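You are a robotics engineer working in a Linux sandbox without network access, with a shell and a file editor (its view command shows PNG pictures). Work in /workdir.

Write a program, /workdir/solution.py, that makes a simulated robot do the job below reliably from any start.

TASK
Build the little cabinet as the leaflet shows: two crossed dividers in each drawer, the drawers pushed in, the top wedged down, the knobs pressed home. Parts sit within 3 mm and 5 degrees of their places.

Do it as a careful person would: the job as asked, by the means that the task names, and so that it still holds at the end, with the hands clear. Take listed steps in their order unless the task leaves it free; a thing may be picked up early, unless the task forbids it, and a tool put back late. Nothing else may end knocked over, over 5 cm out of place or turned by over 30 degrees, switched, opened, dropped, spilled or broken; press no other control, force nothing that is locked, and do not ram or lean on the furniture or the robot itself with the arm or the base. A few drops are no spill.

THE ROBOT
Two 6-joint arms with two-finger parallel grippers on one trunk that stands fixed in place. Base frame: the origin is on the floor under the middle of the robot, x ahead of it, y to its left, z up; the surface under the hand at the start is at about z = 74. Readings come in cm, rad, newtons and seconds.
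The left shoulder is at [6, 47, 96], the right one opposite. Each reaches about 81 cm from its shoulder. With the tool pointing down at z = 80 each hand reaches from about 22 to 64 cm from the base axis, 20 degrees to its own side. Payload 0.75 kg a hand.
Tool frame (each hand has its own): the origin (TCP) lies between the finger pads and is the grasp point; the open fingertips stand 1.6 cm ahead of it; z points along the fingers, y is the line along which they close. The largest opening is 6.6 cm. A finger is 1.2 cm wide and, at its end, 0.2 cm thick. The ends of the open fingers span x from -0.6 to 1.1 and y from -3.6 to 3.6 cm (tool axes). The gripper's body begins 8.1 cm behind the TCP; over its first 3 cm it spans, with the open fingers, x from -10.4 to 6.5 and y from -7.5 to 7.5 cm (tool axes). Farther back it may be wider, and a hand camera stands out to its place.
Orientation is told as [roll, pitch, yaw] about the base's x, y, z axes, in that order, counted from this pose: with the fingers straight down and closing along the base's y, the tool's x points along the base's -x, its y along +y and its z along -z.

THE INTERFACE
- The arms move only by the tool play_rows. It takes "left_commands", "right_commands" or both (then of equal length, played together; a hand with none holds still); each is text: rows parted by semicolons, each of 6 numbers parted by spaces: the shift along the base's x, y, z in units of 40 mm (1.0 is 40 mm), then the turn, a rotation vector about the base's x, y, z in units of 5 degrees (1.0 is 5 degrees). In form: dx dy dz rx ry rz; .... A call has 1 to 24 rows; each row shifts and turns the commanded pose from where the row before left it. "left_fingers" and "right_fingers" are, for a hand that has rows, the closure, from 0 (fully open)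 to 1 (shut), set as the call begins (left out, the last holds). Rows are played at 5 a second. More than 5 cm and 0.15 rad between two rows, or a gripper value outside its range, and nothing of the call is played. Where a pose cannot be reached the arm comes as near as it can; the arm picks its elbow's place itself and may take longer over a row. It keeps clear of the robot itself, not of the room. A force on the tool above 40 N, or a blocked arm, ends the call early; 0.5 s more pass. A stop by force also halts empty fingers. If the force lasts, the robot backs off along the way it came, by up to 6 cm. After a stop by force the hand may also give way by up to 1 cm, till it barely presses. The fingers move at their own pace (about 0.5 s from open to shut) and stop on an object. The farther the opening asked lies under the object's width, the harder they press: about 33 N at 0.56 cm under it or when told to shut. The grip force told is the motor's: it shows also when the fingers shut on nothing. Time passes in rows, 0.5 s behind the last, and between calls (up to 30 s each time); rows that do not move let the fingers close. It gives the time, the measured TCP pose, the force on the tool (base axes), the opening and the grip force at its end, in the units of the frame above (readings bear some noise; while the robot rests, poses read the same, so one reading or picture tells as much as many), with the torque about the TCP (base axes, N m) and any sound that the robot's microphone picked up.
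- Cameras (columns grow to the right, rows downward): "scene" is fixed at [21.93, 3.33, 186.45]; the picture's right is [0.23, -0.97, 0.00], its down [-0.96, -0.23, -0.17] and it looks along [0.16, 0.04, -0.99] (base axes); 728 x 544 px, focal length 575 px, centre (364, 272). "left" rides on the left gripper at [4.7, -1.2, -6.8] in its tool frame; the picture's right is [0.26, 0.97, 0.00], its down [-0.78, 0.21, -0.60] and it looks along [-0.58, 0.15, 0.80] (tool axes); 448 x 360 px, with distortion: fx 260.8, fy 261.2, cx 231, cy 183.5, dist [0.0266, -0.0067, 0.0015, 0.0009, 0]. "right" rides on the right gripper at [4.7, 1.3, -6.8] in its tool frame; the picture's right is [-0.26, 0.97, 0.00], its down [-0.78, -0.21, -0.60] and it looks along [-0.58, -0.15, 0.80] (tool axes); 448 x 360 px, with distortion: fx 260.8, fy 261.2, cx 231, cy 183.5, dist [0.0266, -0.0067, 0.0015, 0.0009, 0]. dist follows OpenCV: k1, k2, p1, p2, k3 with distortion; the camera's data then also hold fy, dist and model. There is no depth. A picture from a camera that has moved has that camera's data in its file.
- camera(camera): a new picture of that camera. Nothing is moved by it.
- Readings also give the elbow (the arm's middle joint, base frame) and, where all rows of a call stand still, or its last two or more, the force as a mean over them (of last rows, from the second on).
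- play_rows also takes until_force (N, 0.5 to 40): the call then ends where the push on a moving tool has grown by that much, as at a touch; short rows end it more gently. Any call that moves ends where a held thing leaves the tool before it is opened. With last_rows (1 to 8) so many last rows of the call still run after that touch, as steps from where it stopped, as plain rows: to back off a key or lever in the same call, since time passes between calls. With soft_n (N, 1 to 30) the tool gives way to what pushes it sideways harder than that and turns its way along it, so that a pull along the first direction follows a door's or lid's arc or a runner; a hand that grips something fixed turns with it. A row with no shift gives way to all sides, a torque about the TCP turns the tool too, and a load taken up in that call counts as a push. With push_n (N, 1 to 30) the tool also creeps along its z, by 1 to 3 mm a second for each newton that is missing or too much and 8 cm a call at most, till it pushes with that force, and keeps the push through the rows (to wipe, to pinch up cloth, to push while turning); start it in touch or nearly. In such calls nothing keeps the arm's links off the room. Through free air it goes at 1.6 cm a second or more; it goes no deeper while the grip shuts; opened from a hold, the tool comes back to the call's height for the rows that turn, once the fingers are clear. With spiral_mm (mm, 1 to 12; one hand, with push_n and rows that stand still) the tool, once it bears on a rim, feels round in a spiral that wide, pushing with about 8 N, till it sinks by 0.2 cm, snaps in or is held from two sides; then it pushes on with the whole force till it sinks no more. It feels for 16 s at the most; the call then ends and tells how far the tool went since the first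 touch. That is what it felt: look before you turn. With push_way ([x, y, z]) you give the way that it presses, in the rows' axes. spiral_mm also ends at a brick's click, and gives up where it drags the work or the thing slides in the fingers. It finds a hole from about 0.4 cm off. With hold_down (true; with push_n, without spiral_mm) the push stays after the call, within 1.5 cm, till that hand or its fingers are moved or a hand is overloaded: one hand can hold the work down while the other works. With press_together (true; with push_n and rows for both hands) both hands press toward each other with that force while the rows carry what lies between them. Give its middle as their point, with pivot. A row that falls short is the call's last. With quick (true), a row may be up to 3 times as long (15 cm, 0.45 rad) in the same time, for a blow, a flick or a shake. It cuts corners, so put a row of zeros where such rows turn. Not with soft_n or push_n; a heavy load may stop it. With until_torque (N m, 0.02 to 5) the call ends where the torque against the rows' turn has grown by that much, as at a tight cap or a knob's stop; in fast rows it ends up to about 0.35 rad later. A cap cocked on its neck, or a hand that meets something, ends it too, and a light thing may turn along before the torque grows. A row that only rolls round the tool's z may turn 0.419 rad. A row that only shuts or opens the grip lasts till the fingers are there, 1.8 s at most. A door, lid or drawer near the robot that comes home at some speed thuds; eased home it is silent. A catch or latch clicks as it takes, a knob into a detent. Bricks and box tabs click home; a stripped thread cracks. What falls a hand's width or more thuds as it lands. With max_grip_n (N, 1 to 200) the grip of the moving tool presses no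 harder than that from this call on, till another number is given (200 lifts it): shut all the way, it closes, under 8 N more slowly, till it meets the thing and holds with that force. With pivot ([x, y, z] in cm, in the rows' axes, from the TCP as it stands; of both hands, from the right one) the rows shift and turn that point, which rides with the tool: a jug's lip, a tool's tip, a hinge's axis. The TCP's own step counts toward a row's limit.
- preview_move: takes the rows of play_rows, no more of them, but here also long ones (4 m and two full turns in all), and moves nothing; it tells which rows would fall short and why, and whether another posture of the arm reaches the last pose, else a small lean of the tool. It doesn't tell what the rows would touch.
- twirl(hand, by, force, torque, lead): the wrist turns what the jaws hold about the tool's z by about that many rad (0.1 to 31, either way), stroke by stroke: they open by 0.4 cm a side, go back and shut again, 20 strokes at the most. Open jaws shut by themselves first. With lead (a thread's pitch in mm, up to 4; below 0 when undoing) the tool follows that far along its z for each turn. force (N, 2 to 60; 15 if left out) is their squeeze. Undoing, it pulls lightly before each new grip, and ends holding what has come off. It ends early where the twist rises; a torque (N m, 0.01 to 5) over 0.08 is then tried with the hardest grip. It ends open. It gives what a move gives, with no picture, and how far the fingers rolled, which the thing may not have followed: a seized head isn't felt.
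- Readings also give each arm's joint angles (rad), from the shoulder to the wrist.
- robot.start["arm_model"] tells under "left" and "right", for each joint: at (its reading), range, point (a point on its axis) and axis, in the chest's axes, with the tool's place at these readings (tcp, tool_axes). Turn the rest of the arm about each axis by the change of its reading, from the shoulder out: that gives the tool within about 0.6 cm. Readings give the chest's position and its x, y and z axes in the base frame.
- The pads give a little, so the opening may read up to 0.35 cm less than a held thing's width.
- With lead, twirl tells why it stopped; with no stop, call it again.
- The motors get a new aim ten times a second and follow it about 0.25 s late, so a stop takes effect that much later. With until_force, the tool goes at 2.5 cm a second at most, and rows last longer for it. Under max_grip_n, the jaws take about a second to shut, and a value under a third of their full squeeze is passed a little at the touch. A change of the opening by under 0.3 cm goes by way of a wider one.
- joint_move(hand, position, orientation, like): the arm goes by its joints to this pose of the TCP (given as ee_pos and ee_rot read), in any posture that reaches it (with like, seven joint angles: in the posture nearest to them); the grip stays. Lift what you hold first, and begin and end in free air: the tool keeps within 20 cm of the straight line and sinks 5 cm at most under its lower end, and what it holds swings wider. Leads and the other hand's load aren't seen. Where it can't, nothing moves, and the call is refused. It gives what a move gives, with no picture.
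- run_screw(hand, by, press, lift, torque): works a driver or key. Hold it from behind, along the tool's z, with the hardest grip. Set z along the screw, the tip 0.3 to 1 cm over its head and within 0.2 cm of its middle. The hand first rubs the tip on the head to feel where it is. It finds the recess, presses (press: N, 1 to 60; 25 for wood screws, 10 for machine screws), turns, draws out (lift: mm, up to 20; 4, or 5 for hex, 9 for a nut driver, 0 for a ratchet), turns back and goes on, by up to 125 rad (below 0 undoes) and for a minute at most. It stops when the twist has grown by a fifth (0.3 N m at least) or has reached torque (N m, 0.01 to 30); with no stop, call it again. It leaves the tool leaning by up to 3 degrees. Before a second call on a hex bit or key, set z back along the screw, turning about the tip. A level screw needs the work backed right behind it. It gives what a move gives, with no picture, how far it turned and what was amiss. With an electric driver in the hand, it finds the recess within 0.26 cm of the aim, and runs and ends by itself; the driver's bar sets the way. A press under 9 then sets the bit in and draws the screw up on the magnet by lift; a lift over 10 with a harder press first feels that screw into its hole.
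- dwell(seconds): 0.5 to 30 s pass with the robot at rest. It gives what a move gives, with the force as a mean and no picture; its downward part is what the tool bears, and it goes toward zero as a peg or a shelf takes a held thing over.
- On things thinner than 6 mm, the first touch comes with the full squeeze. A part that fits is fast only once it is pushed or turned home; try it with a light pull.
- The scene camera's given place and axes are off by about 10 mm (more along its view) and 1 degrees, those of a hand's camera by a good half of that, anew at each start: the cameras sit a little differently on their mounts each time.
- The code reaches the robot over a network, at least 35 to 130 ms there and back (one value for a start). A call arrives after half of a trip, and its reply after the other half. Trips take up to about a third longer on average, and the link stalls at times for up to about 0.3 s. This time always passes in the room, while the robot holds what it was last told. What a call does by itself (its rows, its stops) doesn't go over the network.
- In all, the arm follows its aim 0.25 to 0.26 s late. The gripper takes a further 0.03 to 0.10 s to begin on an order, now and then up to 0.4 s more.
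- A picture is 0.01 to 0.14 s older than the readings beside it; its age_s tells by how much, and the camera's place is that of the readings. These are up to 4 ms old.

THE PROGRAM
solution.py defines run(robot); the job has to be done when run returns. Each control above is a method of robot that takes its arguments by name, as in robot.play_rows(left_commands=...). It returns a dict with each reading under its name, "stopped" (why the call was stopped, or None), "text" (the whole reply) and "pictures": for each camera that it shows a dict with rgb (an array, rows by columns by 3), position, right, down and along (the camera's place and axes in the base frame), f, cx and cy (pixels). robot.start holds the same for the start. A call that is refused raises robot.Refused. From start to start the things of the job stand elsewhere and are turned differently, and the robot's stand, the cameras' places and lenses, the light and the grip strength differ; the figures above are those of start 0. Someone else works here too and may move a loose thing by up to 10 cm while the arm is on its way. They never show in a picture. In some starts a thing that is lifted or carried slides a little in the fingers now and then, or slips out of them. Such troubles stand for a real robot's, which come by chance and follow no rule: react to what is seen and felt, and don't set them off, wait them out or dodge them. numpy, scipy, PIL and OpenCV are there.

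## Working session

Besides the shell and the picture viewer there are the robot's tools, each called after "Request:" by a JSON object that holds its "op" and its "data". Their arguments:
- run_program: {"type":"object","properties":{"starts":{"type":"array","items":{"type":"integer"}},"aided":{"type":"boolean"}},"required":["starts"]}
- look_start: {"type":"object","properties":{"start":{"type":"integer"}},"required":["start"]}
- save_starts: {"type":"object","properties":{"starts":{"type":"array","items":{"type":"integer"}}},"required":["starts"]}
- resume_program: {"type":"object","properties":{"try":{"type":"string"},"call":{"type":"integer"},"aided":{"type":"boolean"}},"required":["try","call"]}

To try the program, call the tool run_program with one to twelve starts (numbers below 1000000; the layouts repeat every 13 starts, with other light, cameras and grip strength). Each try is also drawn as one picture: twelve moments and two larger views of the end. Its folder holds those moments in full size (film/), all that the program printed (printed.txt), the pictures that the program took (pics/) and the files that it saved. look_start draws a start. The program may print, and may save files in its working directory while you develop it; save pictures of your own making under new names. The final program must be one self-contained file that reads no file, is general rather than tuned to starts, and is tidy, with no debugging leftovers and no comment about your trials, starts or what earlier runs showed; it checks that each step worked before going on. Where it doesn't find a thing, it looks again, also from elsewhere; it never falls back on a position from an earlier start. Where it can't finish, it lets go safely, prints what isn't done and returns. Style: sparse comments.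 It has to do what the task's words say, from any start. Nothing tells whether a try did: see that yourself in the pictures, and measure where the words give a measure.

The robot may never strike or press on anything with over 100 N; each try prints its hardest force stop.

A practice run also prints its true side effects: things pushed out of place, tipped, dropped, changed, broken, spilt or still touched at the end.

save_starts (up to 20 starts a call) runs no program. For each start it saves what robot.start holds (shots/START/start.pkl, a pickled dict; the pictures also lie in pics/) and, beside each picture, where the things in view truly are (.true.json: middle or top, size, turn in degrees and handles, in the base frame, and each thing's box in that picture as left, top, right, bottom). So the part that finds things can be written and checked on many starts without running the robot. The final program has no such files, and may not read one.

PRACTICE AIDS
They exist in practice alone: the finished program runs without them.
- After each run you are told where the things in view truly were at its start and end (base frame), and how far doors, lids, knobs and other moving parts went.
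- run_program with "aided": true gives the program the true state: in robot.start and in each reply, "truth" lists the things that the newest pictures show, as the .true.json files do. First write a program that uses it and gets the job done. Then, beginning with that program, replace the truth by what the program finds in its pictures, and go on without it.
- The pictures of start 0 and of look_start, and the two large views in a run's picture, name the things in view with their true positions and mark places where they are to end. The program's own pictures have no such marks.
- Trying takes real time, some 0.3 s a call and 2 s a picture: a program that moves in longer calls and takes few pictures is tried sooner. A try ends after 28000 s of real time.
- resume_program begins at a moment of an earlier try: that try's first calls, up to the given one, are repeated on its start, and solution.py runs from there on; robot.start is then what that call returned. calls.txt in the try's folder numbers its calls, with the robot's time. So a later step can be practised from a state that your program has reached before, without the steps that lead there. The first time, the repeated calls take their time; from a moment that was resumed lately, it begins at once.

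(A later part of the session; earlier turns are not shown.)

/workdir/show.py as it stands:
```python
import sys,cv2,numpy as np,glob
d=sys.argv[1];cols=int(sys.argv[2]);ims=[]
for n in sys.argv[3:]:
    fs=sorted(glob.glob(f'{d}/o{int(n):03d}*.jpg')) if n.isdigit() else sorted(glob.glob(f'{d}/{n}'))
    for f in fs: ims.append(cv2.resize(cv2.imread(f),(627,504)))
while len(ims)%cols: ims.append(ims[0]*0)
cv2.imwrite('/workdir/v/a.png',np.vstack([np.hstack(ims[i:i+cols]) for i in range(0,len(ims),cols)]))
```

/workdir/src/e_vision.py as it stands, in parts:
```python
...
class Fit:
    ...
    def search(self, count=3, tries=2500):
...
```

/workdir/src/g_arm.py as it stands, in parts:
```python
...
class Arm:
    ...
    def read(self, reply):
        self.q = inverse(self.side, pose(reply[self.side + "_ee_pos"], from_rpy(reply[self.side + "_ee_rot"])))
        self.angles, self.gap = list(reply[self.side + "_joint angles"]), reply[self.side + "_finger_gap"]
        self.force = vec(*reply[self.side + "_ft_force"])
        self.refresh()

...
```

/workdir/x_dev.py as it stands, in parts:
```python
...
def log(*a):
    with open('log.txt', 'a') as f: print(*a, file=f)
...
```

View /workdir/v/a.png

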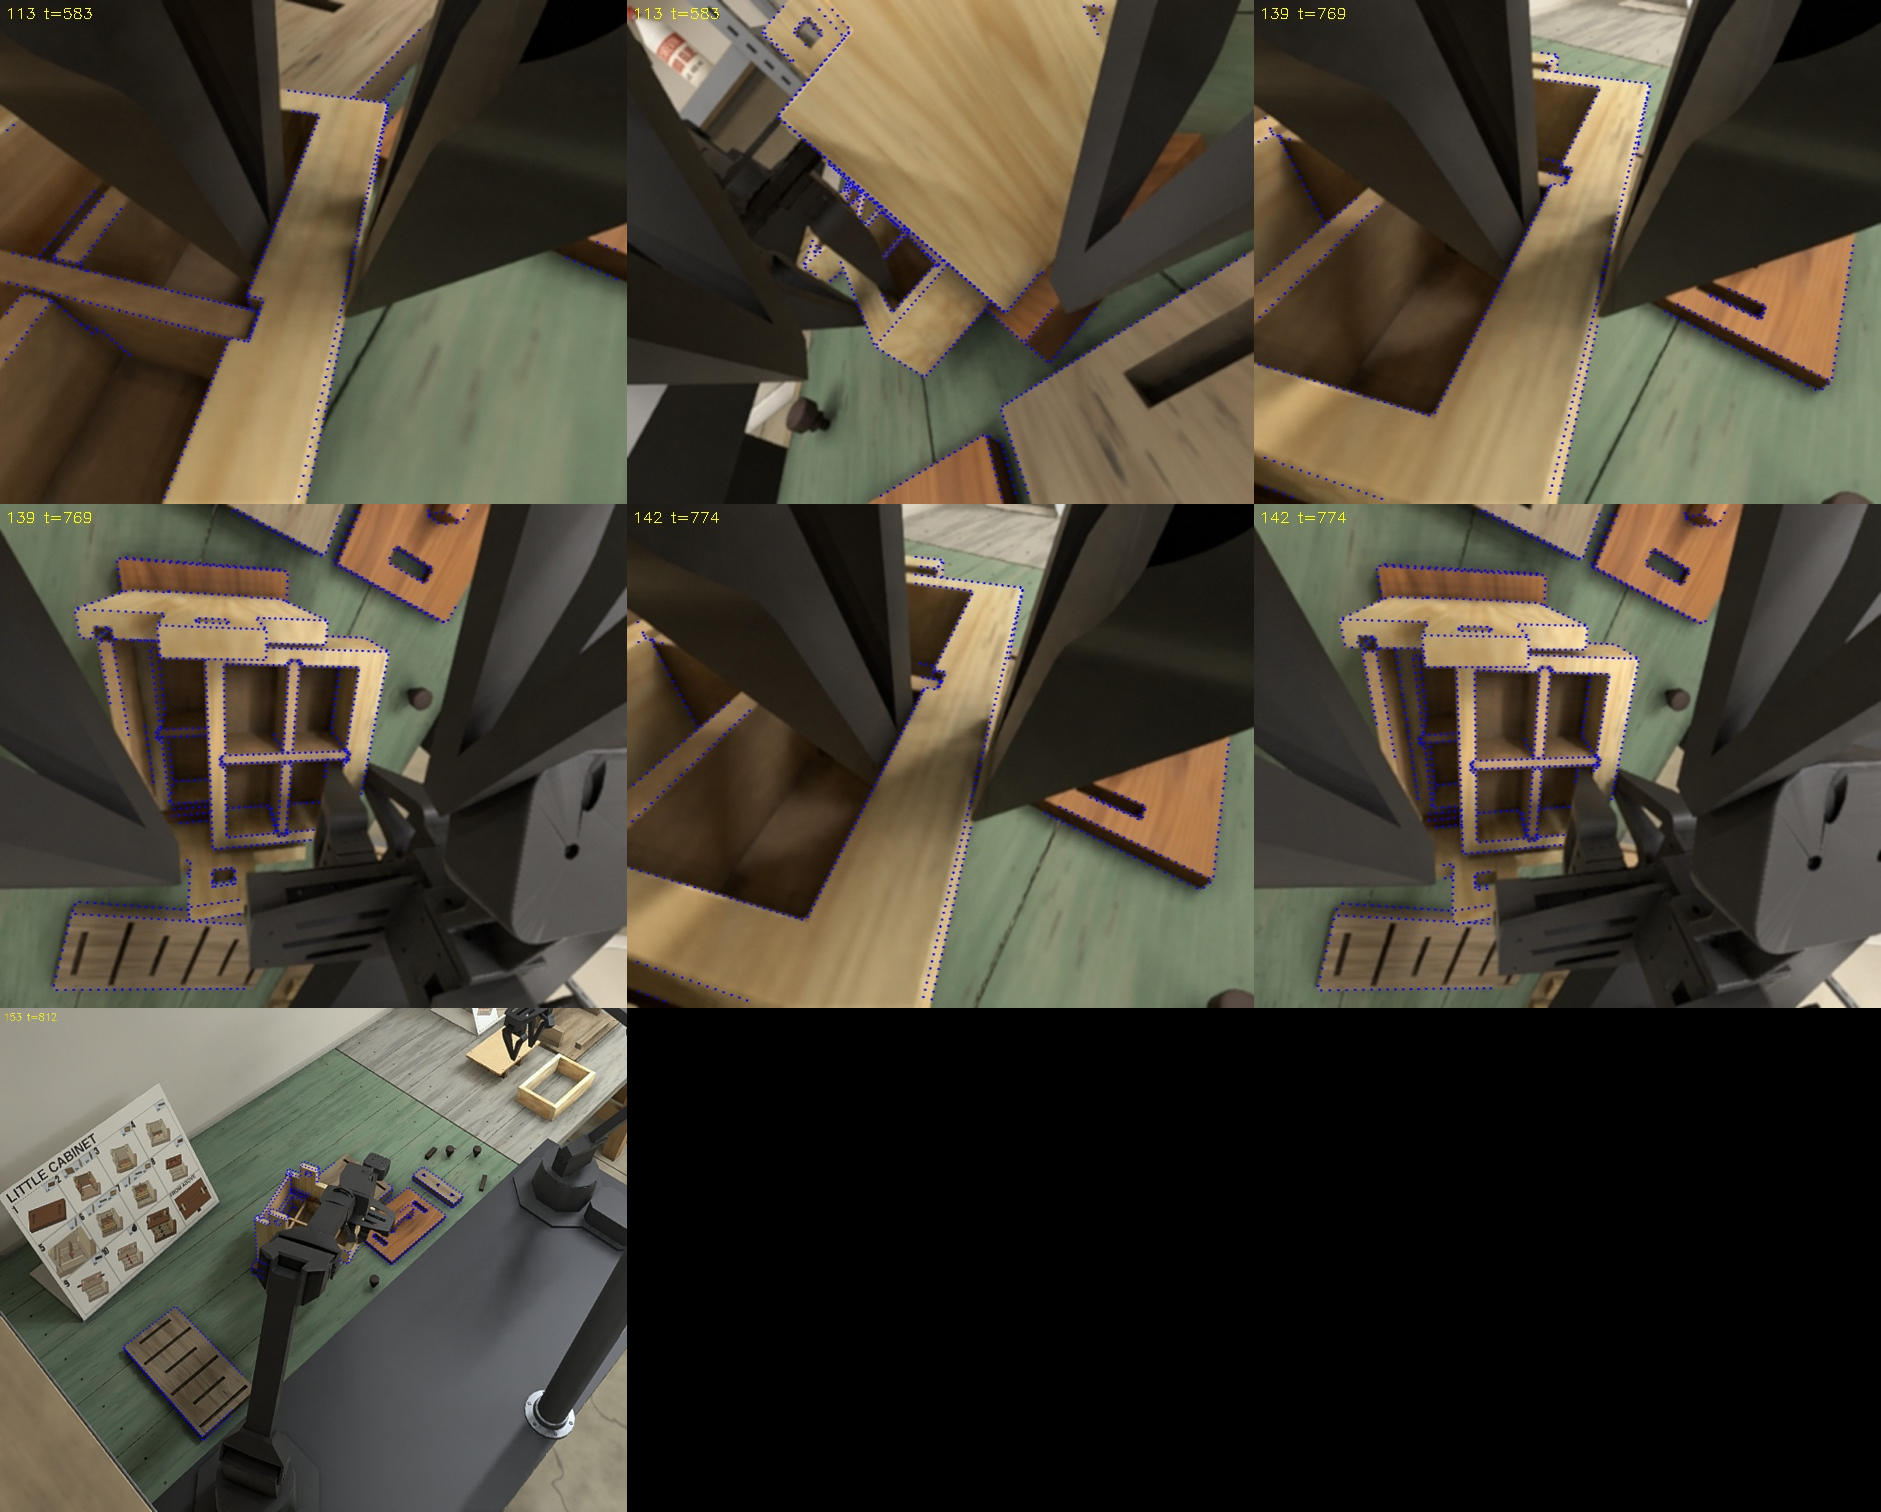

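```bash
cd /workdir && cat src/d_parts.py
```

```text
# The kit. Every part's axes are those of the finished cabinet: x from front to back, y to the left, z up.

TABLE = 74.0
FOOT_HEIGHT, SIDE_Y, SIDE_HEIGHT, TENON_DEPTH, TENON_TOP = 2.2, 7.2, 13.0, 1.5, 16.6
RUNNER_TOPS = (0.0, 4.6, 9.2)
GROOVE_X = 4.7
TOP_THICKNESS = 1.2
PEG_LENGTH, KNOB_HEIGHT, HOLE_HEIGHT = 1.0, 2.0, 2.0
KNOB_HEAD = -KNOB_HEIGHT * EX
DRAWER_HALF, DRAWER_HEIGHT, DRAWER_FLOOR, CROSSING_X = 4.85, 3.6, 0.55, 0.35


def mirrored(xs, ys, zs):
    return [(xs, ys, zs), (xs, (-ys[1], -ys[0]), zs)]


def peg_hole(middle, u, v, count=16):
    turn = np.arange(count + 1) * 2 * math.pi / count
    rim, out = middle + 0.44 * (np.outer(np.cos(turn), u) + np.outer(np.sin(turn), v)), np.cross(u, v)
    return [(a, b, out, out, True) for a, b in zip(rim, rim[1:])]


def side_shape(sign):
    """The left (+1) or right (-1) side, about the middle of the shoulder that stands on the foot."""
    def inward(a, b):
        return -sign * a, -sign * b
    board = (-0.6, 0.6)
    return Shape([((-5.6, 5.6), board, (0, SIDE_HEIGHT)), ((-3, 3), board, (-TENON_DEPTH, 0)),
                  ((-2, 2), board, (0, TENON_TOP))]
                 + [((-5.4, 4.3), inward(0.6, 1.3), (z - 0.8, z)) for z in RUNNER_TOPS[1:]],
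                 [((4.32, 5.06), inward(0.1, 1), (-1, 14)), ((-0.67, 0.67), (-1, 1), (14.1, 15.38))], bevel=0.012)


def drawer_shape():
    inside = (DRAWER_FLOOR, 4)
    return Shape([((-DRAWER_HALF, DRAWER_HALF), (-6.5, 6.5), (0, DRAWER_HEIGHT))],
                 [((-3.25, 3.95), (-5.6, 5.6), inside), ((-0.02, 0.72), (-5.9, 5.9), inside),
                  ((-3.55, 4.25), (-0.37, 0.37), inside)],
                 lines=peg_hole(vec(-DRAWER_HALF, 0, HOLE_HEIGHT), EZ, EY), bevel=0.012)


def finger_shape(sign):
    """One finger, about the place of its tip when the jaws are shut."""
    def at(x, y, z):
        return vec(x, sign * (y + 0.102 * (1.47 - z) + 0.016 * (x - 0.3)), z)
    inner = vec(0, -sign, -0.05)
    lines = [(at(-0.144, 0, 1.47), at(0.837, 0, 1.47), inner, inner, True),
             (at(-0.144, 0, 1.47), at(-2.253, 0, -4.5), inner, inner, True),
             (at(0.216, 0, -0.312), at(-1.1, 0, -4), inner, inner, True),
             (at(0.216, 0, -0.312), at(0.921, 0, -4), inner, inner, True),
             (at(0.834, 0.178, 1.47), at(1.54, 1.3, -2), EX, EX, True)]
    tip = [at(x, y, 1.47) for x in (-0.144, 0.837) for y in (0, 0.178)]
    waist = [at(x, y, -2.4) for x in (-1.51, 1.62) for y in (0, 1.42)]
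    root = [at(x, y, -7.6) for x in (-3.3, 2.3) for y in (0, 2.3)]
    return Shape(lines=lines, pieces=[tip + waist, waist + root])


FOOT = Shape([((-6.1, 6.1), (-9.8, 9.8), (-FOOT_HEIGHT, 0))], mirrored((-3.07, 3.07), (6.53, 7.87), (-1.7, 1)))
SIDES = {sign: side_shape(sign) for sign in (1, -1)}
BACK = Shape([((-0.3, 0.3), (-7, 7), (0, 12.9))], bevel=0.015)
TOP = Shape([((-6.1, 6.1), (-9.8, 9.8), (0, TOP_THICKNESS)), ((-0.8, 0.8), (-3.6, 3.6), (0, 4))],
            mirrored((-2.09, 2.09), (6.52, 7.88), (-1, 2)) + [((-1, 1), (-2.4, 2.4), (TOP_THICKNESS, 2.8))])
DRAWER = drawer_shape()
LONG_DIVIDER = Shape([((-0.3, 0.3), (-5.83, 5.83), (0, 3))], [((-1, 1), (-0.37, 0.37), (1.45, 4))], bevel=0.018)
SHORT_DIVIDER = Shape([((-0.3, 0.3), (-3.83, 3.83), (0, 3))], [((-1, 1), (-0.37, 0.37), (-1, 1.55))], bevel=0.018)
DIVIDERS = (LONG_DIVIDER, SHORT_DIVIDER)
BOARDS = (*SIDES.values(), BACK, *DIVIDERS)
LIGHT_PARTS = (FOOT, TOP, DRAWER, *BOARDS)
SLOTS = [(pose((4.5 * k - 11.22, 0, 0.6)), DIVIDERS[k % 2]) for k in range(6)]
PANEL_RACK = Shape([((-8, 8), (-8, 8), (0, 2.2))])
DIVIDER_RACK = Shape([((-13, 13), (-6.75, 6.75), (0, 1.6))])
SLOTTED = {PANEL_RACK: Shape([((-8, 8), (-8, 8), (0, 2.2))], [((-7.15, 7.15), (-6.39, -5.65), (0.55, 3))]
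                             + [((-3.1, 3.1), (y - 0.68, y + 0.68), (0.55, 3)) for y in (-1.02, 6)]),
           DIVIDER_RACK: Shape([((-13, 13), (-6.75, 6.75), (0, 1.6))], [
               (slot[0, 3] + vec(-0.38, 0.38), vec(-1, 1) * (shape.high[1] + 0.15), (0.6, 2)) for slot, shape in SLOTS])}
KNOB_BLOCK = Shape([((-6.5, 6.5), (-2, 2), (0, 1.6))],
                   lines=[line for x in (-4.5, 0, 4.5) for line in peg_hole(vec(x, 0, 1.6), EX, EY)])
WEDGE = convex_shape([(x, y, z) for x, z in ((-2.3, 0), (-2.3, 1.29), (2.17, 0.85), (2.3, 0.72), (2.3, 0))
                      for y in (-0.6, 0.6)])
KNOB = turned_shape([(-KNOB_HEIGHT, 0), (-1.96, 0.7), (-1.78, 1.08), (-0.85, 1.1), (-0.46, 0.71), (-0.42, 0.635),
                     (-0.11, 0.72), (0, 0.72), (0, 0.4), (0.89, 0.4), (PEG_LENGTH, 0.28), (PEG_LENGTH, 0)])
FINGERS = {sign: finger_shape(sign) for sign in (1, -1)}
PALM = Shape(pieces=[box_corners((-3.3, 1.9), (-7.5, 7.5), (-10.5, -7.6)), box_corners((-3.6, 1.6), (-3, 3), (-22, -10)),
                     box_corners((-10.4, -3), (-2.4, 2.4), (-15.5, -8.1)), box_corners((1.9, 6.5), (-2.6, 2.6), (-10, -6.4))])
LIMB = Shape([((-3, 3), (-3.5, 3.5), (-2, 32))])
STAND = Shape([((-20, 18), (-70, 70), (60, 83.5)), ((-30, -14), (-70, 70), (60, 150))]
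              + mirrored((-4, 16.5), (36.5, 57.5), (60, 86)) + mirrored((-1, 13), (40, 54), (60, 100)))


def resting(shape, turn=(0, 0, 0)):
    """The pose in which a shape, so turned, rests on the table with its middle over the origin."""
    R = rot(turn)
    return pose(-(R @ shape.middle) * (1, 1, 0) + EZ * (TABLE - (shape.corners @ R[2]).min()), R)


def laid_flat(shape, T):
    """The nearest pose at which a shape lies on the table with one of its axes upright."""
    return flat(*apply(T, shape.middle)[:2], 0) @ resting(shape, rotvec(levelled(T)[:3, :3]))
```

```bash
cd /workdir && cat > t63.py <<'E'
import re,glob,sys
for d in sorted(glob.glob('runs/04[24]_*')):
    L=open(d+'/log.txt').read().splitlines()
    site=[l.split('SITE')[1] for l in L if 'SITE' in l]
    print(d[5:],site[-1] if site else '')
    cur=None
    for l in L:
        if '=====' in l:
            if cur and cur[0].startswith('drawer') and len(cur[1])>2:
                seq=list(cur[1].values())
                st=[f'{b[0]:.1f}({b[1]:.0f},{b[2]:.0f})' for a,b in zip(seq,seq[1:]) if a[0]-b[0]<0.5 and b[0]>cur[3]+0.4 and b[0]<9]
                if st: print('    ',cur[0],cur[2],' '.join(st[:9]),len(st))
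            cur=[l.split()[-1],{},'',0];k=0
        elif cur and 'GRASP drawer' in l:
            cur[2]=re.sub(r' +',' ',l.split('GRASP drawer')[1].split(' z ')[0]); cur[3]=float(re.search(r'short (\S+)',l)[1])
        elif cur and ' lag ' in l:
            m=re.search(r'lag (\S+)/\S+ beside \[(.*?)\].*F (\[.*\])',l); b=[float(x) for x in m[2].split()]
            cur[1][m[3]]=(float(m[1]),b[1],b[2])
E
python3 t63.py
```

```text
042_start30  [42.  8.] 0 27s
042_start31  [44.  9.] 0 29s
042_start33  [42.  2.] 0 29s
042_start35 
042_start36  [49.  8.] 0 23s
042_start37  [44. 12.] 0 27s
042_start41  [44.  7.] 0 27s
042_start47 
044_start103  [42. 12.] -10 18s
044_start112  [43.  3.] 20 39s
     drawer0  left cost 3.27 lean 0 short 4.3 tip [-4.05 -1.9 1.6 ] 5.5(-2,1) 4.9(-1,2) 2
     drawer2  left cost 1.27 lean 10 short 0.0 tip [-4.05 1.73 1.62] 3.5(-5,1) 3.4(-1,1) 3.0(-1,3) 2.8(-0,4) 2.4(-2,5) 2.9(-6,2) 3.1(-2,1) 3.1(2,3) 2.8(-2,3) 22
044_start31  [44.  9.] 0 29s
044_start33  [44.  3.] -10 32s
044_start35  [44.  3.] -10 33s
044_start38  [42. 12.] -10 19s
044_start39  [46. 10.] 0 17s
044_start40  [43.  2.] -10 23s
044_start41  [44.  7.] 0 29s
044_start42  [44.  3.] -10 32s
     drawer1  left cost 1.56 lean 0 short 2.0 tip [-4.05 -1.9 1.6 ] 5.8(-4,2) 5.8(-4,2) 5.5(-5,3) 4.9(-6,2) 5.0(-5,2) 5.0(-4,2) 4.8(-5,4) 4.7(-5,4) 8
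044_start45  [44.  2.] 10 30s
044_start47  [42.  2.] -10 42s
```

```bash
cd /workdir && awk '/===== drawer1/{f=1} /===== drawer2/{f=0} f' runs/044_start42/log.txt | cut -c1-200 | head -50; cat dev.py | head -60; cat src/g_arm.py | sed -n 1,110p
```

```text
  645 c399  ===== drawer1
  645 c400   look 117S 0.1s drawer 0.79(0.6) foot 0.81(0.6) left_sid 0.79(2.8) right_si 0.78(0.4) back 0.88(0.6) short_di 0.86(0.6) long_div 0.81(0.6)
  645 c400  GRASP drawer left cost 1.56 lean 0 short 2.0 tip [-4.05 -1.9   1.6 ] z [ 0.  0. -1.] x [-0.  1.  0.]
  656 c403   look 118L 0.2s 
  662 c408    closed gap 1.52 grip 33.6 off mm [ 0.34 -0.    0.73]
  664 c410   look 119L 0.1s drawer 0.76(1.4) long_div 0.55(1.3) short_di 0.67(1.2)
  664 c410     in hand mm [ 1.08 -0.01  0.14] deg [-0.15 -0.61  0.36] gap 1.52 drawer 
  666 c412   look 120L 0.1s drawer 0.77(1.0) long_div 0.70(0.9) short_di 0.63(0.9)
  666 c412     in hand mm [ 1.13 -0.03  0.14] deg [-0.14 -0.54  0.36] gap 1.52 drawer 
  668 c414   look 121L 0.1s 
  673 c416   look 122R 0.1s drawer 0.87(0.7) right_si 0.84(1.1) long_div 0.81(0.6) short_di 0.43(0.4)
  677 c420     lag 9.44/9.9 beside [ 0.  -1.1 -0.2] deg [-0.1  0.  -0.1] F [-4.4  6.2  0.3] 
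  677 c422   look 123LR 0.5s 
  677 c422     lag 9.46/9.9 beside [ 0.  -1.2 -0.2] deg [ 0.1  0.1 -0.1] F [-4.4  6.2  0.3] 
  679 c425   look 124LR 0.5s foot 0.80(3.6) left_sid 0.81(2.9) right_si 0.77(10.2)
  679 c425     lag 9.44/9.9 beside [ 0.  -4.1  0.8] deg [-0.1 -0.  -1.3] F [-5.3  6.1  1.4] 
  682 c428   look 125LR 0.4s foot 0.69(1.4) right_si 0.61(8.1) back 0.84(1.1)
  682 c428     lag 8.34/9.9 beside [0.  2.8 1.8] deg [-1.2  0.1 -1.4] F [ 4.  -6.1 -2. ] 
  684 c429     lag 6.59/9.9 beside [ 0.  -1.2  1. ] deg [-0.   0.1 -0.1] F [-4.4  6.6 -0.3] 
  685 c432   look 126LR 0.4s foot 0.77(3.8) left_sid 0.66(3.5) right_si 0.76(12.9) back 0.81(2.5)
  685 c432     lag 5.92/9.9 beside [ 0.  -5.3  1.8] deg [ 0.1  0.2 -1.7] F [-9.3 11.4  2.1] 
  688 c435   look 127LR 0.5s foot 0.83(0.8) left_sid 0.86(2.9) right_si 0.79(1.8)
  688 c435     lag 5.84/9.9 beside [ 0.  -4.1  2.2] deg [-0.8 -0.4 -0.9] F [-7.4  6.3  2.1] 
  690 c438   look 128LR 0.4s 
  690 c438     lag 5.85/9.9 beside [ 0.  -4.   2.4] deg [-0.5 -0.2 -1.9] F [-7.7  7.8  0.5] 
  693 c441   look 129LR 0.3s 
  693 c441     lag 5.52/9.9 beside [ 0.  -5.1  2.9] deg [-1.  -0.6 -1.8] F [-3.2 -4.  -1.6] 
  695 c444   look 130LR 0.6s drawer 0.82(0.8) left_sid 0.36(0.1) back 0.49(0.1) long_div 0.70(0.5) short_di 0.66(0.7)
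  695 c444     lag 4.99/9.9 beside [ 0.  -4.6  4.7] deg [ 0.1 -1.4 -1.4] F [-9.3  7.9  0.6] 
  698 c447   look 131LR 0.5s foot 0.81(3.8) left_sid 0.80(3.2) right_si 0.81(9.4) back 0.53(2.7) short_di 0.68(1.1)
  698 c447     lag 4.89/9.9 beside [ 0.  -6.1  2. ] deg [-0.2  0.2 -2.2] F [-12.2  14.2   3.3] 
  700 c450   look 132LR 0.4s foot 0.79(1.4) left_sid 0.72(2.4) right_si 0.78(1.3) back 0.85(1.1)
  700 c450     lag 5.03/9.9 beside [ 0.  -5.3  2. ] deg [-0.5  0.  -2.2] F [-4.9  2.4 -2.6] 
  703 c453   look 133LR 0.3s foot 0.81(0.7) left_sid 0.80(0.8) right_si 0.78(1.7) long_div 0.49(0.4)
  703 c453     lag 5.00/9.9 beside [ 0.  -4.5  2.3] deg [-0.9 -1.1 -1.8] F [-1.2 -6.7 -1.5] 
  705 c456   look 134LR 0.6s left_sid 0.25(0.1) back 0.49(0.1)
  705 c456     lag 4.80/9.9 beside [ 0.  -5.1  3.5] deg [ 0.4 -0.5 -2.2] F [-11.1  12.    1. ] 
  708 c459   look 135LR 0.7s foot 0.76(0.6) left_sid 0.37(0.6) right_si 0.85(0.6) back 0.83(0.6) long_div 0.41(0.3)
  708 c459     lag 4.65/9.9 beside [ 0.  -5.1  3.6] deg [ 0.6 -0.4 -2.5] F [-12.4  11.5  -0.9] 
  712 c460  RECOVER False the drawer sticks [1.52, 6.62]
  712 c461   look 136L 0.1s 
  712 c461     in hand mm [ 0.81 -0.14  0.25] deg [ 0.96 -2.18 -0.25] gap 1.52 drawer 
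  717 c463   look 137S 0.2s 
  718 c465   look 138L 0.1s 
  718 c465     in hand mm [ 0.82 -0.15  0.22] deg [ 0.88 -2.17 -0.2 ] gap 1.52 drawer 
  720 c467   look 139L 0.1s 
  728 c470   look 140R 0.2s right_si 0.60(1.6) short_di 0.27(0.2)
  732 c474     lag 9.40/9.9 beside [0.  0.4 0.6] deg [ 0.2  0.2 -0.1] F [-3.5  6.  -1.2] 
  732 c476   look 141LR 0.4s right_si 0.76(6.9)
  732 c476     lag 9.47/9.9 beside [0.  0.4 0.9] deg [ 0.1 -0.  -0.2] F [-3.5  6.  -1.2] 
import pickle,json,glob,sys,os,time
import numpy as np
np.set_printoptions(precision=3,suppress=True,linewidth=170)
for _f in sorted(glob.glob('/workdir/src/*.py')):
    exec(compile(open(_f).read(),_f,'exec'))
def loadpic(f):
    f=f.replace('.png','')
    p=json.load(open(f+'.json'));p['rgb']=cv2.imread(f+'.png')[:,:,::-1].copy();return p
def start(s): return pickle.load(open(f'/workdir/shots/{s}/start.pkl','rb'))
def truth(s):
    seen={}
    for c in ['scene','left','right']:
        for t in json.load(open(f'/workdir/shots/{s}/pics/000_{c}.true.json'))['things']: seen[(t['name'],tuple(t['centre']))]=t
    return [seen[k] for k in sorted(seen)]
def draw(v,shown,things=None,sc=1.4,step=4,col=(255,0,0)):
    im=cv2.resize(np.ascontiguousarray(v.rgb[:,:,::-1]),None,fx=sc,fy=sc,interpolation=cv2.INTER_CUBIC)
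    o=Outline(v,shown,shown if things is None else things,(),step)
    for p in (o.pixels+0.5)*sc-0.5: cv2.circle(im,(int(p[0]*16),int(p[1]*16)),10,col,-1,cv2.LINE_AA,4)
    return im[::-1,::-1].copy() if v.size[0]<500 else im
def grid(ims,cols,out='/workdir/v/a.png'):
    ims=list(ims)
    while len(ims)%cols: ims.append(ims[0]*0)
    cv2.imwrite(out,np.vstack([np.hstack(ims[i:i+cols]) for i in range(0,len(ims),cols)]))
def label(im,t):
    cv2.putText(im,str(t),(5,18),0,0.5,(0,255,255),1);return im
def true_world(s):
    W=[];tr=truth(s)
    for t in tr:
        x,y,z=t['centre'];a=(t['yaw']+90)*DEG;n=t['name']
        if n=='cabinet foot': W.append(Frame(flat(x,y,76.2,a),None,FOOT,'foot'))
        if n=='cabinet top': W.append(Frame(flat(x,y,74,a),None,TOP,'top'))
        if n=='drawer box': W.append(Frame(flat(x,y,74,a),None,DRAWER,'drawer'))
        if n=='cabinet back':
            R=Frame(flat(x,y+6.2,74),None,PANEL_RACK,'rack');W.append(R)
            W+=[Frame(pose((0,6,2.2)),R,SIDES[1],'sideL'),Frame(pose((0,-1,2.2)),R,SIDES[-1],'sideR'),Frame(pose((0,-6.0,0.55),rot(EX*0.037)@rot(EZ*-math.pi/2)),R,BACK,'back')]
    x,y,z=[t for t in tr if t['name']=='long divider'][0]['centre']
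    R=Frame(flat(x+11.22,y,74),None,DIVIDER_RACK,'drack');W.append(R)
    W+=[Frame(pose((-11.22+4.5*i,0,0.6)),R,(LONG_DIVIDER,SHORT_DIVIDER)[i%2],'div') for i in range(6)]
    return W
def scatter(x,y,title='',w=300,h=220,c=None,yl=None,line=False):
    im=np.full((h,w,3),255,np.uint8);x=np.array(x,float);y=np.array(y,float)
    x0,x1=x.min(),x.max()+1e-9;y0,y1=yl or (y.min(),y.max()+1e-9)
    P=np.c_[10+(x-x0)/(x1-x0)*(w-20),h-20-(y-y0)/(y1-y0)*(h-40)].astype(int)
    col=np.zeros((len(x),3)) if c is None else cv2.applyColorMap((255*(np.array(c,float)-np.min(c))/(np.ptp(np.array(c,float))+1e-9)).astype(np.uint8)[:,None],cv2.COLORMAP_JET)[:,0]
    for p,k in zip(P,col): cv2.circle(im,tuple(map(int,p)),2,tuple(map(int,k)),-1)
    if line: cv2.polylines(im,[P.astype(np.int32)],False,(0,0,0))
    cv2.putText(im,f'{title} y[{y0:.3g},{y1:.3g}]',(3,12),0,0.4,(0,0,200),1);cv2.putText(im,f'x[{x0:.3g},{x1:.3g}]',(3,h-4),0,0.4,(0,0,200),1)
    cv2.rectangle(im,(0,0),(w-1,h-1),(150,150,150));return im
exec(open('/workdir/x_dev.py').read())
def crop(v,p,half=30,sc=10,things=(),gamma=0.55,step=1.5):
    c=np.round(v.project(np.array(p,float))).astype(int)
    M=np.array([[sc,0,(half-c[0]+0.5)*sc-0.5],[0,sc,(half-c[1]+0.5)*sc-0.5]],float)
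    im=cv2.warpAffine(np.ascontiguousarray(v.rgb[:,:,::-1]),M,(int(2*half*sc),)*2,flags=cv2.INTER_CUBIC)
    im=(255*(im/255.)**gamma).astype(np.uint8)
    if things:
        o=Outline(v,things,things,(),step)
        for q in o.pixels@M[:,:2].T+M[:,2]: cv2.circle(im,(int(q[0]*16),int(q[1]*16)),16,(255,0,0),-1,cv2.LINE_AA,4)
    return im[::-1,::-1].copy()
MOUNTS = {"left": pose((4.75, -1.25, -6.845), rot((-0.5442, -0.4183, 1.2642))),
          "right": pose((4.75, 1.25, -6.845), rot((-0.4491, -0.5826, 1.7588)))}
OPEN = 6.6
FINGER_TIP = vec(0.35, 0, 1.47)
# How far a joint stays off its command: per N m of the arm's weight, per N m of a push, and by its friction (rad).
SAG, GIVE = vec(2.85, 2.85, 2.85, 8.2, 6.7, 12) / 1000, vec(12, 4.5, 5, 24, 12, 40) / 1000
FRICTION, FRICTION_BY_LOAD = vec(5.5, 3.8, 7.2, 2.4, 1.5, 6) / 1000, vec(0, 1.2, 0, 1.9, 1.7, 0) / 1000
# Doubt about the joints' zeros, the shoulder's pose and the fingers' pose on the wrist.
ARM_DOUBT = np.diag(np.repeat([0.012, 0.04, 0.6, 0.006, 0.2, 0.008], 3) ** 2)
ARM_DRIFT = np.diag(np.repeat([0, 0.0004, 0.01, 0, 0.01, 0.0004], 3) ** 2)
READING_DOUBT = spread(0.02, 0.001)


class Arm:
    """Where an arm truly is, from its readings and the errors found in them so far."""

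    def __init__(self, side):
        self.side = side
        self.zero, self.base, self.tip = np.zeros(6), np.eye(4), np.eye(4)
        self.tool = Frame(np.eye(4), None, PALM)
        self.camera = Frame(MOUNTS[side], self.tool)
        self.fingers = [Frame(np.eye(4), self.tool, FINGERS[sign]) for sign in (1, -1)]
        self.limbs = [Frame(np.eye(4), None, LIMB), Frame(np.eye(4), None, LIMB)]
        self.body = [self.tool] + self.fingers + self.limbs
        self.q, self.angles, self.gap, self.force, self.trail = np.zeros(6), None, OPEN, np.zeros(3), []
        self.aim, self.bias, self.adrift = np.eye(4), np.zeros(6), False
        self.held, self.plan, self.load = None, None, 0.0

    def read(self, reply):
        self.q = inverse(self.side, pose(reply[self.side + "_ee_pos"], from_rpy(reply[self.side + "_ee_rot"])))
        self.angles, self.gap = list(reply[self.side + "_joint angles"]), reply[self.side + "_finger_gap"]
        self.force = vec(*reply[self.side + "_ft_force"])
        self.refresh()

    def read_picture(self, picture):
        self.q = inverse(self.side, given_pose(picture) @ inv(MOUNTS[self.side]))
        self.refresh()

    def refresh(self):
        T, points, axes = forward(self.side, self.q + self.zero)
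        self.tool.local = self.base @ T @ self.tip
        for finger, sign in zip(self.fingers, (1, -1)):
            finger.local = pose((0, sign * self.gap / 2, 0))
        for limb, start, end in zip(self.limbs, points[1:3], points[2:4]):
            along = unit(end - start)
            limb.local = self.base @ pose(start, np.column_stack([np.cross(axes[1], along), axes[1], along]))

    def pose_at(self, q):
        return self.base @ forward(self.side, q + self.zero)[0] @ self.tip

    def read_tip(self):
        return apply(forward(self.side, self.q)[0], FINGER_TIP)

    def joints(self, T):
        return inverse(self.side, inv(self.base) @ T @ inv(self.tip)) - self.zero

    def solve(self, T):
        """Joint readings that bring the tool to a pose; None if it is out of reach."""
        q = self.joints(T)
        return q if np.all(q > JOINT_LOW) and np.all(q < JOINT_HIGH) else None

    def reach(self, *poses):
        """For arrays of poses that follow one another: the runs of joint readings, and the strain of each run."""
        qs = self.joints(np.stack(np.broadcast_arrays(*poses), -3))
        return qs, strain(qs)

    @contextlib.contextmanager
    def imagined(self, q):
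        now, self.q = self.q, q
        self.refresh()
        try:
            yield
        finally:
            self.q = now
            self.refresh()

    def sensitivity(self):
        """How the tool's pose, in its own axes, changes with the arm's errors."""
        T = self.tool.local
        by_base = np.eye(6)
        by_base[:3, 3:] = -skew(T[:3, 3] - SHOULDER[self.side])
        moves = np.hstack([jacobian(self.side, self.q + self.zero), by_base])
        return np.hstack([np.kron(np.eye(2), T[:3, :3].T) @ moves, np.eye(6)])

    def nudge(self, change):
        self.zero = self.zero + change[:6]
        self.base = moved(np.eye(4), change[6:9], change[9:12], SHOULDER[self.side]) @ self.base
        self.tip = self.tip @ pose(change[12:15], rot(change[15:]))
        self.refresh()

    def command(self, q, sense, force=(0, 0, 0)):
        """The aim under which the joints rest at q, each having come in the given sense, and press with a force."""
        T, points, axes = forward(self.side, q)
        torque, push = np.zeros(6), 0.01 * np.cross(axes, apply(T, FINGER_TIP) - points) @ force
        for mass, place, last in ((1.19, points[2], 1), (1.05, apply(T, (-1.2, 0, -10.2)), 5), (self.load, T[:3, 3], 5)):
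            arms = place - points
            torque += 0.0981 * mass * (arms[:, 0] * axes[:, 1] - arms[:, 1] * axes[:, 0]) * (np.arange(6) <= last)
        return q + self.bias - SAG * torque + GIVE * push + sense * (FRICTION + FRICTION_BY_LOAD * np.abs(torque))

    def strength(self, q, way):
        """The force along a way beyond which the robot would take the arm for blocked."""
        give = self.command(q, 0, way) - self.command(q, 0)
        return min(0.112 / np.abs(give).max(), 7 / norm(jacobian(self.side, q)[:3] @ give))

    def cloud(self, qs, gap, cargo=()):
        """Points on the hand, the forearm and the cargo at each posture, and the radius that each stands for."""
        fingers = [FINGERS[sign].skin(0.7) + (0, sign * gap / 2, 0) for sign in (1, -1)]
        groups = fingers + [apply(T, shape.skin(1.2)) for shape, T in cargo] + [PALM.skin(1.8)]
        local = np.concatenate(groups)
        radii = np.concatenate([np.zeros(len(local) - len(groups[-1])), np.full(len(groups[-1]), 0.4), np.full(9, 4.0)])
```

```bash
cd /workdir && awk '/===== back/{f=1} /===== div0l/{f=0} f' runs/044_start45/log.txt | cut -c1-200 | head -40; echo; echo 31; awk '/===== wedge-1/{f=1} /===== knob0/{f=0} f' runs/044_start31/log.txt | cut -c1-200 | head -24; echo 103;  awk '/===== wedge1/{f=1} /===== knob0/{f=0} f' runs/044_start103/log.txt | cut -c1-160 | grep -v 'lag\|in hand' | head -40
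```

```text
  226 c116  ===== back
  226 c117   look 37S 0.2s 
  226 c117  GRASP back right cost 3.29 lean 50 short 2.8 tip [ 0.    2.27 11.46] z [ 0.    0.77 -0.64] x [-0.    0.64  0.77]
  241 c121   look 38R 0.1s 
  246 c126    closed gap 0.51 grip 33.4 off mm [ 0.14  0.   -0.47]
  248 c127  RECOVER False the back is not held [6.53, 0.0]
   !! 128 stopped in row 1 (right hand): the held thing left the tool; the commanded pose is now the measured one []
  249 c128  RECOVER True a move failed: stopped in row 1 (right hand): the held thing left the tool; the commanded pose is now the measured one [6.53, 0.0]
  268 c135   look 39S 0.2s drawer 0.90(0.9) drawer 0.89(0.7) drawer 0.79(0.8) top 0.92(0.7) foot 0.81(0.7) panel_ra 0.90(0.9) left_sid 0.80(0.8) right_si 0.76(0.8) divider_ 0.85(0.9) long_div 0.97(0.7
  275 c138   look 40R 0.3s back 0.43(0.0) block 0.32(0.0)
  295 c140   look 41R 0.1s back 0.78(2.0)
  295 c140  FOUND FALLEN  back [ 54.61 -63.4   74.18] up [-1.    0.01  0.  ] from [ 47.1  -23.57  75.5 ] 42s 
  323 c142   look 42S 0.1s 
  323 c142  HANDY back [ 54.6  -63.41  74.25] [-1.    0.02  0.01]
  323 c142  HANDY done False
  323 c142  RECOVER False no grip brings the back to its place [6.53, 6.57]
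  323 c143   look 43S 0.1s 
  323 c143  HANDY back [ 54.59 -63.41  74.27] [-1.    0.03  0.01]
  323 c143  HANDY done False
  323 c143  RECOVER True no grip brings the back to its place [6.53, 6.57]
  323 c144   look 44S 0.2s 
  323 c144  HANDY back [ 54.58 -63.41  74.29] [-1.    0.04  0.02]
  323 c144  HANDY done False
  323 c144  RECOVER False no grip brings the back to its place [6.53, 6.57]
  323 c145   look 45S 0.2s 
  323 c145  HANDY back [ 54.58 -63.4   74.3 ] [-1.    0.04  0.02]
  323 c145  HANDY done False
  323 c145  RECOVER True no grip brings the back to its place [6.53, 6.57]
  323 c146   look 46S 0.2s 
  323 c146  HANDY back [ 54.57 -63.4   74.3 ] [-1.    0.04  0.02]
  323 c146  HANDY done False
  323 c146  RECOVER False no grip brings the back to its place [6.53, 6.57]
  323 c147   look 47S 0.2s 
  323 c147  HANDY back [ 54.57 -63.4   74.3 ] [-1.    0.05  0.02]
  323 c147  HANDY done False
  323 c147  TROUBLE no grip brings the back to its place [6.53, 6.57]

31
  922 c599  ===== wedge-1
  922 c600   look 170S 0.1s 
  922 c600  HANDY wedge [63.25 -4.45 74.65] [-0. -0.  1.]
  922 c600  GRASP wedge right cost 10.99 lean 35 short 0.0 tip [-1.9   0.    0.53] z [ 0.57  0.   -0.82] x [-0.82  0.   -0.57]
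  926 c602   look 171R 0.0s 
  935 c609  RECOVER False the fingers missed the wedge [0.0, 2.2]
  949 c613   look 172S 0.1s drawer 0.45(0.4) right_si 0.91(0.4) wedge 0.43(0.0)
  954 c615   look 173R 0.1s foot 0.37(0.0) left_sid 0.37(0.0)
  954 c615   look 174R 0.0s foot 0.36(0.0) left_sid 0.37(0.0)
  954 c615  HANDY wedge [64.12 -4.16 74.64] [0. 0. 1.]
  954 c615  HANDY done False
  954 c615  SHOVE wedge [64.12 -4.16 74.64]
  954 c615  RECOVER True no grip brings the wedge to its place [0.0, 6.58]
  960 c617   look 175S 0.1s drawer 0.46(0.1)
  965 c619   look 176R 0.1s foot 0.36(0.0) left_sid 0.39(0.0)
  965 c619   look 177R 0.1s foot 0.37(0.0) left_sid 0.39(0.0)
  965 c619  HANDY wedge [64.12 -4.14 74.64] [ 0. -0.  1.]
  965 c619  HANDY done False
  965 c619  SHOVE wedge [64.12 -4.14 74.64]
  965 c619  RECOVER False no grip brings the wedge to its place [0.0, 6.58]
  972 c621   look 178S 0.1s drawer 0.41(0.1)
  977 c623   look 179R 0.0s left_sid 0.50(0.1)
  977 c623   look 180R 0.0s 
  977 c623  HANDY wedge [64.12 -4.17 74.64] [ 0. -0.  1.]
103
  881 c575  ===== wedge1
  881 c576   look 167S 0.1s 
  892 c579   look 168R 0.0s 
  892 c579   look 169R 0.0s 
  892 c579  HANDY wedge [ 68.06 -20.32  74.63] [-0.  0.  1.]
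  892 c579  GRASP wedge right cost 2.51 lean 27 short 0.0 tip [-1.5   0.    0.47] z [ 0.45  0.   -0.89] x [-0.89  0.   -0.45]
  899 c581   look 170R 0.0s 
  905 c586    closed gap 1.1 grip 30.2 off mm [0.22 0.   0.77]
  907 c588   look 171R 0.1s 
  915 c591   look 172R 0.0s 
  922 c597   look 173R 0.2s wedge 0.79(0.7)
  922 c597  HANDY done True
  922 c597  GRASP wedge left cost 1.82 lean 18 short 0.0 tip [-1.5  0.   0.4] z [ 0.31  0.   -0.95] x [ 0.95 -0.    0.31]
  936 c602   look 174L 0.1s 
  942 c607    closed gap 1.07 grip 29.5 off mm [ 0.14 -0.   -1.08]
  944 c609   look 175L 0.1s 
  960 c613   look 176L 0.1s top 0.97(0.5) foot 0.83(0.4) left_sid 0.92(0.4) wedge 0.76(0.7)
  962 c615   look 177L 0.0s 
  970 c618   look 178R 0.2s wedge 0.30(0.2)
  970 c618   look 179R 0.2s wedge 0.62(2.1)
  973 c623   look 180LR 0.5s wedge 0.66(1.3)
  975 c626   look 181LR 0.5s drawer 0.83(1.3) drawer 0.82(1.3) drawer 0.96(1.3) top 0.70(1.3) foot 0.71(1.3) left_sid 0.55(1.3) right_si 0.65(1.3)
  978 c629   look 182LR 0.8s drawer 0.84(1.6) drawer 0.84(1.5) drawer 0.90(1.6) top 0.69(1.6) foot 0.66(1.6) left_sid 0.45(1.5) right_si 0.34(1.6)
  981 c632   look 183LR 0.5s top 0.47(0.0) left_sid 0.26(0.0) right_si 0.10(0.0) wedge 0.49(0.6)
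  981 c632   look 184LR 0.7s drawer 0.85(8.5) drawer 0.85(8.5) drawer 0.89(8.5) top 0.58(8.6) foot 0.67(8.6) left_sid 0.61(8.6) right_si 0.49(8.5) wedge 0.61(1.
  984 c635   look 185LR 0.6s top 0.32(0.0) right_si 0.35(0.0)
  984 c635   look 186LR 0.9s drawer 0.50(3.7) drawer 0.75(3.7) drawer 0.94(3.7) top 0.50(3.9) foot 0.61(3.9) left_sid 0.59(3.3) right_si 0.57(3.8) wedge 0.66(2.
  987 c638   look 187LR 0.4s drawer 0.76(2.1) drawer 0.79(2.1) drawer 0.88(2.0) top 0.58(2.2) foot 0.67(2.2) left_sid 0.63(1.8) right_si 0.60(2.1) wedge 0.71(0.
  989 c641   look 188LR 0.4s drawer 0.78(0.9) drawer 0.78(0.9) drawer 0.87(0.9) top 0.59(0.9) foot 0.68(0.9) left_sid 0.66(0.8) right_si 0.74(0.9) wedge 0.68(0.
  994 c645   look 189L 0.2s top 0.31(0.0) foot 0.36(0.0) left_sid 0.16(0.0)
  994 c645   look 190L 0.2s top 0.83(4.4) foot 0.82(4.5) left_sid 0.88(4.3) wedge 0.72(3.3)
  994 c645  ===== wedge-1
  994 c646   look 191S 0.1s drawer 0.82(0.9) drawer 0.89(0.9) drawer 0.74(0.9) top 0.78(1.0) foot 0.78(1.0) left_sid 0.81(1.0) right_si 0.75(0.9) wedge 0.72(0.9
 1001 c649   look 192R 0.1s 
 1001 c649   look 193R 0.0s 
 1014 c653   look 194S 0.1s 
 1019 c655   look 195R 0.0s 
 1023 c657   look 196R 0.0s 
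 1023 c657   look 197R 0.0s 
 1028 c659   look 198R 0.1s 
```

```bash
cd /workdir && python3 show.py runs/044_start45 3 39 40 41; sed -n '/^class Fall/,/^def table_and/p' src/f_find.py; ls runs/044_start45/f*.pkl; cat t47.py
```

```text
class Fall:
    """Finds how a shape has come to rest among the things about a point, from a scene view and further ones.
    Many poses at once are given as turns and places; their merit counts in cm of matching edges."""

    def __init__(self, views, shape, point, things, rng):
        self.views, self.shape, self.point, self.rng = views, shape, point, rng
        self.things = [Frame(thing.T, None, SLOTTED.get(thing.shape, thing.shape)) for thing in things]
        self.heights, self.wood = height_map(self.things), woodiness(views[0], self.things)
        self.edges = [unexplained(view, self.things) for view in views]
        self.scales = [view.focal[0] / norm(point - view.frame.place) for view in views]

    def hovering(self, turns, places):
        skin = self.shape.skin(0.25 * self.shape.radius) @ turns.transpose(0, 2, 1) + places[:, None]
        i, j = np.moveaxis(np.round(cells_of(skin)).astype(int).clip(0, np.array(self.heights.shape) - 1), -1, 0)
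        return (skin[..., 2] - self.heights[i, j]).min(1)

    def landings(self, count=15000):
        shape, rng = self.shape, self.rng
        odds = np.repeat((shape.high - shape.low) ** -0.5, 2)
        faces = Rotation.from_rotvec(math.pi / 2 * np.array([EY, -EY, EX, -EX, 0 * EX, 2 * EX]))
        tilts = rng.normal(0, 0.5, (count, 3)) * (rng.uniform(size=(count, 3)) < (0.4, 0.4, 0))
        turns = (Rotation.from_rotvec(np.outer(rng.uniform(0, 2 * math.pi, count), EZ)) * Rotation.from_rotvec(tilts)
                 * faces[rng.choice(6, count, p=odds / odds.sum())]).as_matrix()
        places = self.point + rng.standard_t(2, (count, 3)).clip(-8, 8) * (2 + 0.3 * shape.radius) - turns @ shape.middle
        return turns, places - np.outer(self.hovering(turns, places), EZ)

    def body_merit(self, turns, places):
        """For covering wood in the scene view, for resting on something and for being near the point."""
        view, shape = self.views[0], self.shape
        eyes, size = np.einsum("nji,nj->ni", turns, view.frame.place - places), shape.high - shape.low
        _, u, v, _ = projected(view, shape.middle + 0.8 * (shape.skin(0.4 * shape.radius) - shape.middle), turns, places)
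        area = np.abs(eyes) @ (size.prod() / size) / np.linalg.norm(eyes, axis=1)
        return (2 * area * self.wood[v, u].mean(1) / shape.radius
                - 1.5 * shape.radius * np.abs(self.hovering(turns, places)).clip(0.2, 2)
                - 0.4 * np.linalg.norm(places + turns @ shape.middle - self.point, axis=1))

    def edge_merit(self, view, maps, turns, places):
        shape, ends = self.shape, self.shape.ends[self.shape.convex]
        points, ways, which = spaced(ends, 48)
        normals, eyes = shape.normals[shape.convex][which], np.einsum("nji,nj->ni", turns, view.frame.place - places)
        facing = np.einsum("mkj,nj->nmk", normals, eyes) > np.einsum("mkj,mj->mk", normals, points)
        pixels, u, v, shown = projected(view, points, turns, places)
        along = projected(view, points + 0.1 * ways, turns, places)[0] - pixels
        lengths = np.linalg.norm(along, axis=2) * np.linalg.norm(np.diff(ends, axis=1), axis=2).sum() / 4.8
        hits = maps[direction_index(along[..., 1], along[..., 0]), v, u] / 175 - 0.45
        return np.sum(shown * (facing[..., 0] != facing[..., 1]) * lengths * hits, 1)

    def guesses(self):
        """Poses, drawn at random and bred, at which the shape's outline roughly matches."""
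        shape, flocks = self.shape, (self.landings() for _ in range(12))
        for blur, keep in ((0.5, 500), (0.4, 400), (0.3, 300), (0.2, 200)):
            maps = [widened(own, max(1, round(blur * scale))) for own, scale in zip(self.edges, self.scales)]
            merits, turns, places = map(np.concatenate, zip(*[(self.body_merit(*flock) + sum(
                self.edge_merit(view, own, *flock) / scale for view, own, scale in zip(self.views, maps, self.scales)), *flock)
                for flock in flocks]))
            order, leaders = np.argsort(-merits)[:8000], []
            corners = box_corners(*zip(shape.low, shape.high)) @ turns[order].transpose(0, 2, 1) + places[order, None]
            while len(order) and len(leaders) < keep:
                leaders.append(order[0])
                apart = np.abs(corners - corners[0]).max((1, 2)) > 1.2
                order, corners = order[apart], corners[apart]
            parents = np.repeat(leaders, 40)
            spin, shift = self.rng.normal(0, blur, (2, len(parents), 3)) * (self.rng.uniform(size=(2, len(parents), 3)) < 0.5)
            children = Rotation.from_rotvec(spin / (0.4 * shape.radius)).as_matrix() @ turns[parents]
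            flocks = [(turns[leaders], places[leaders]),
                      (children, places[parents] + shift + (turns[parents] - children) @ shape.middle)]
        return [pose(places[k], turns[k]) for k in leaders]

    def polished(self, T, level=False):
        """The merit of the best match near a pose, with each edge in the pictures counted once, and that match."""
        thing, prior = Frame(T, None, self.shape), lying(T, 0.4, 0.15, 0.1) if level else spread(0.4, 0.15)
        fit = Fit(self.views, [thing], self.things + [thing], [thing], prior, 5).refine((5, 3, 2))
        merit = self.body_merit(thing.T[None, :3, :3], thing.place[None])[0]
        for view, maps, scale in zip(self.views, self.edges, self.scales):
            outline = Outline(view, [thing], fit.things, step=2)
            u, v = np.round(outline.pixels).astype(int).T[:, None] + np.mgrid[-1:2, -1:2].reshape(2, 9, 1)
            cells = np.unique(np.ravel_multi_index((direction_index(*outline.along.T[::-1]), v, u), maps.shape))
            merit += np.sum(maps.flat[cells] / 175 - 0.35) / (3 * scale)
        return merit + self.shape.radius * (3 * fit.overall() + 0.3 * level), fit.overall(), thing.T

    def settled(self, T):
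        level = levelled(T)
        level[:3, 3] += apply(T, self.shape.middle) - apply(level, self.shape.middle)
        return moved(level, -EZ * self.hovering(level[None, :3, :3], level[None, :3, 3]))

    def best(self, hints):
        """The share of edges that match at the likeliest pose, and that pose."""
        results = [self.polished(T) for T in self.guesses()] + [self.polished(T, True) for T in hints]
        middle = self.shape.middle
        flips = [moved(np.eye(4), turn=math.pi * axis, about=middle) for axis in (EX, EY, EZ, 0 * EZ, 0 * EZ)]
        for count in (12, 6, 4, 3):
            results.sort(key=lambda result: -result[0])
            results += [self.polished(self.settled(T), True) for _, _, T in results[:count]]
            results += [self.polished(moved(T @ flip, *self.rng.normal(0, 0.02 * count, (2, 3)) * [[1], [0.6]], apply(T, middle)))
                        for _, _, T in results[:count] for flip in flips]
        return max(results, key=lambda result: result[0])[1:]


def unlike_table(image, free):
    """How much redder each cell is than the table, and how bright it is beside the table round it."""
    red, green = image[..., 0], image[..., 1]
    hue = cv2.GaussianBlur((red - green) / (red + green + 8), (0, 0), 0.6)
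    middle = free & (np.abs(FIELD[..., 0] - 52) < 22) & (np.abs(FIELD[..., 1] - 5) < 48)
    off = hue - np.percentile(hue[middle if middle.sum() > 500 else free], 35)
    table = (free & (off < 0.03)).astype(np.float32)
    around = cv2.blur(green * table, (41, 41)) + 0.01 * np.median(green[table > 0])
    return off, green * (cv2.blur(table, (41, 41)) + 0.01) / around


def largest(mask):
    count, labels, stats, _ = cv2.connectedComponentsWithStats(mask.astype(np.uint8))
    return labels == (1 + stats[1:, cv2.CC_STAT_AREA].argmax() if count > 1 else 1)


def table_and_leaflet(view, things):
runs/044_start45/f041.pkl
exec(open('/workdir/dev.py').read())
for f in sys.argv[1:]:
    j=load_state(f);th,point,views=j.dbg
    for a in j.arms: a.q=a.solve(PARKED[a.side]);a.refresh()
    t0=time.time();seat=divider_seat(j.all_of(DRAWER)[2],th.shape);p=j.plan(th,j.placings(th,seat));s=j.plan_stopover(th);t1=time.time()
    print(f,middle_of(th),th.T[2,:3],th.T[:3,1],'direct',p and p.cost,'stop',s and (s[0],s[1].own_way,s[2].grip.width,s[2].grip.T[:3,2]),'%.1fs'%(t1-t0))
    if not s:
        mv=j.plan_move(th,th.place[:2],lambda:(j.plan_stopover(th) or [math.inf])[0],());t2=time.time();sh=j.plan_shove(th)
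        print('   move',mv and (mv[0].place,mv[1].cost),'%.1fs'%(t2-t1),'shove',sh and (sh[0].side,sh[1][:3,3],sh[2][:3,3]),'%.1fs'%(time.time()-t2))
```

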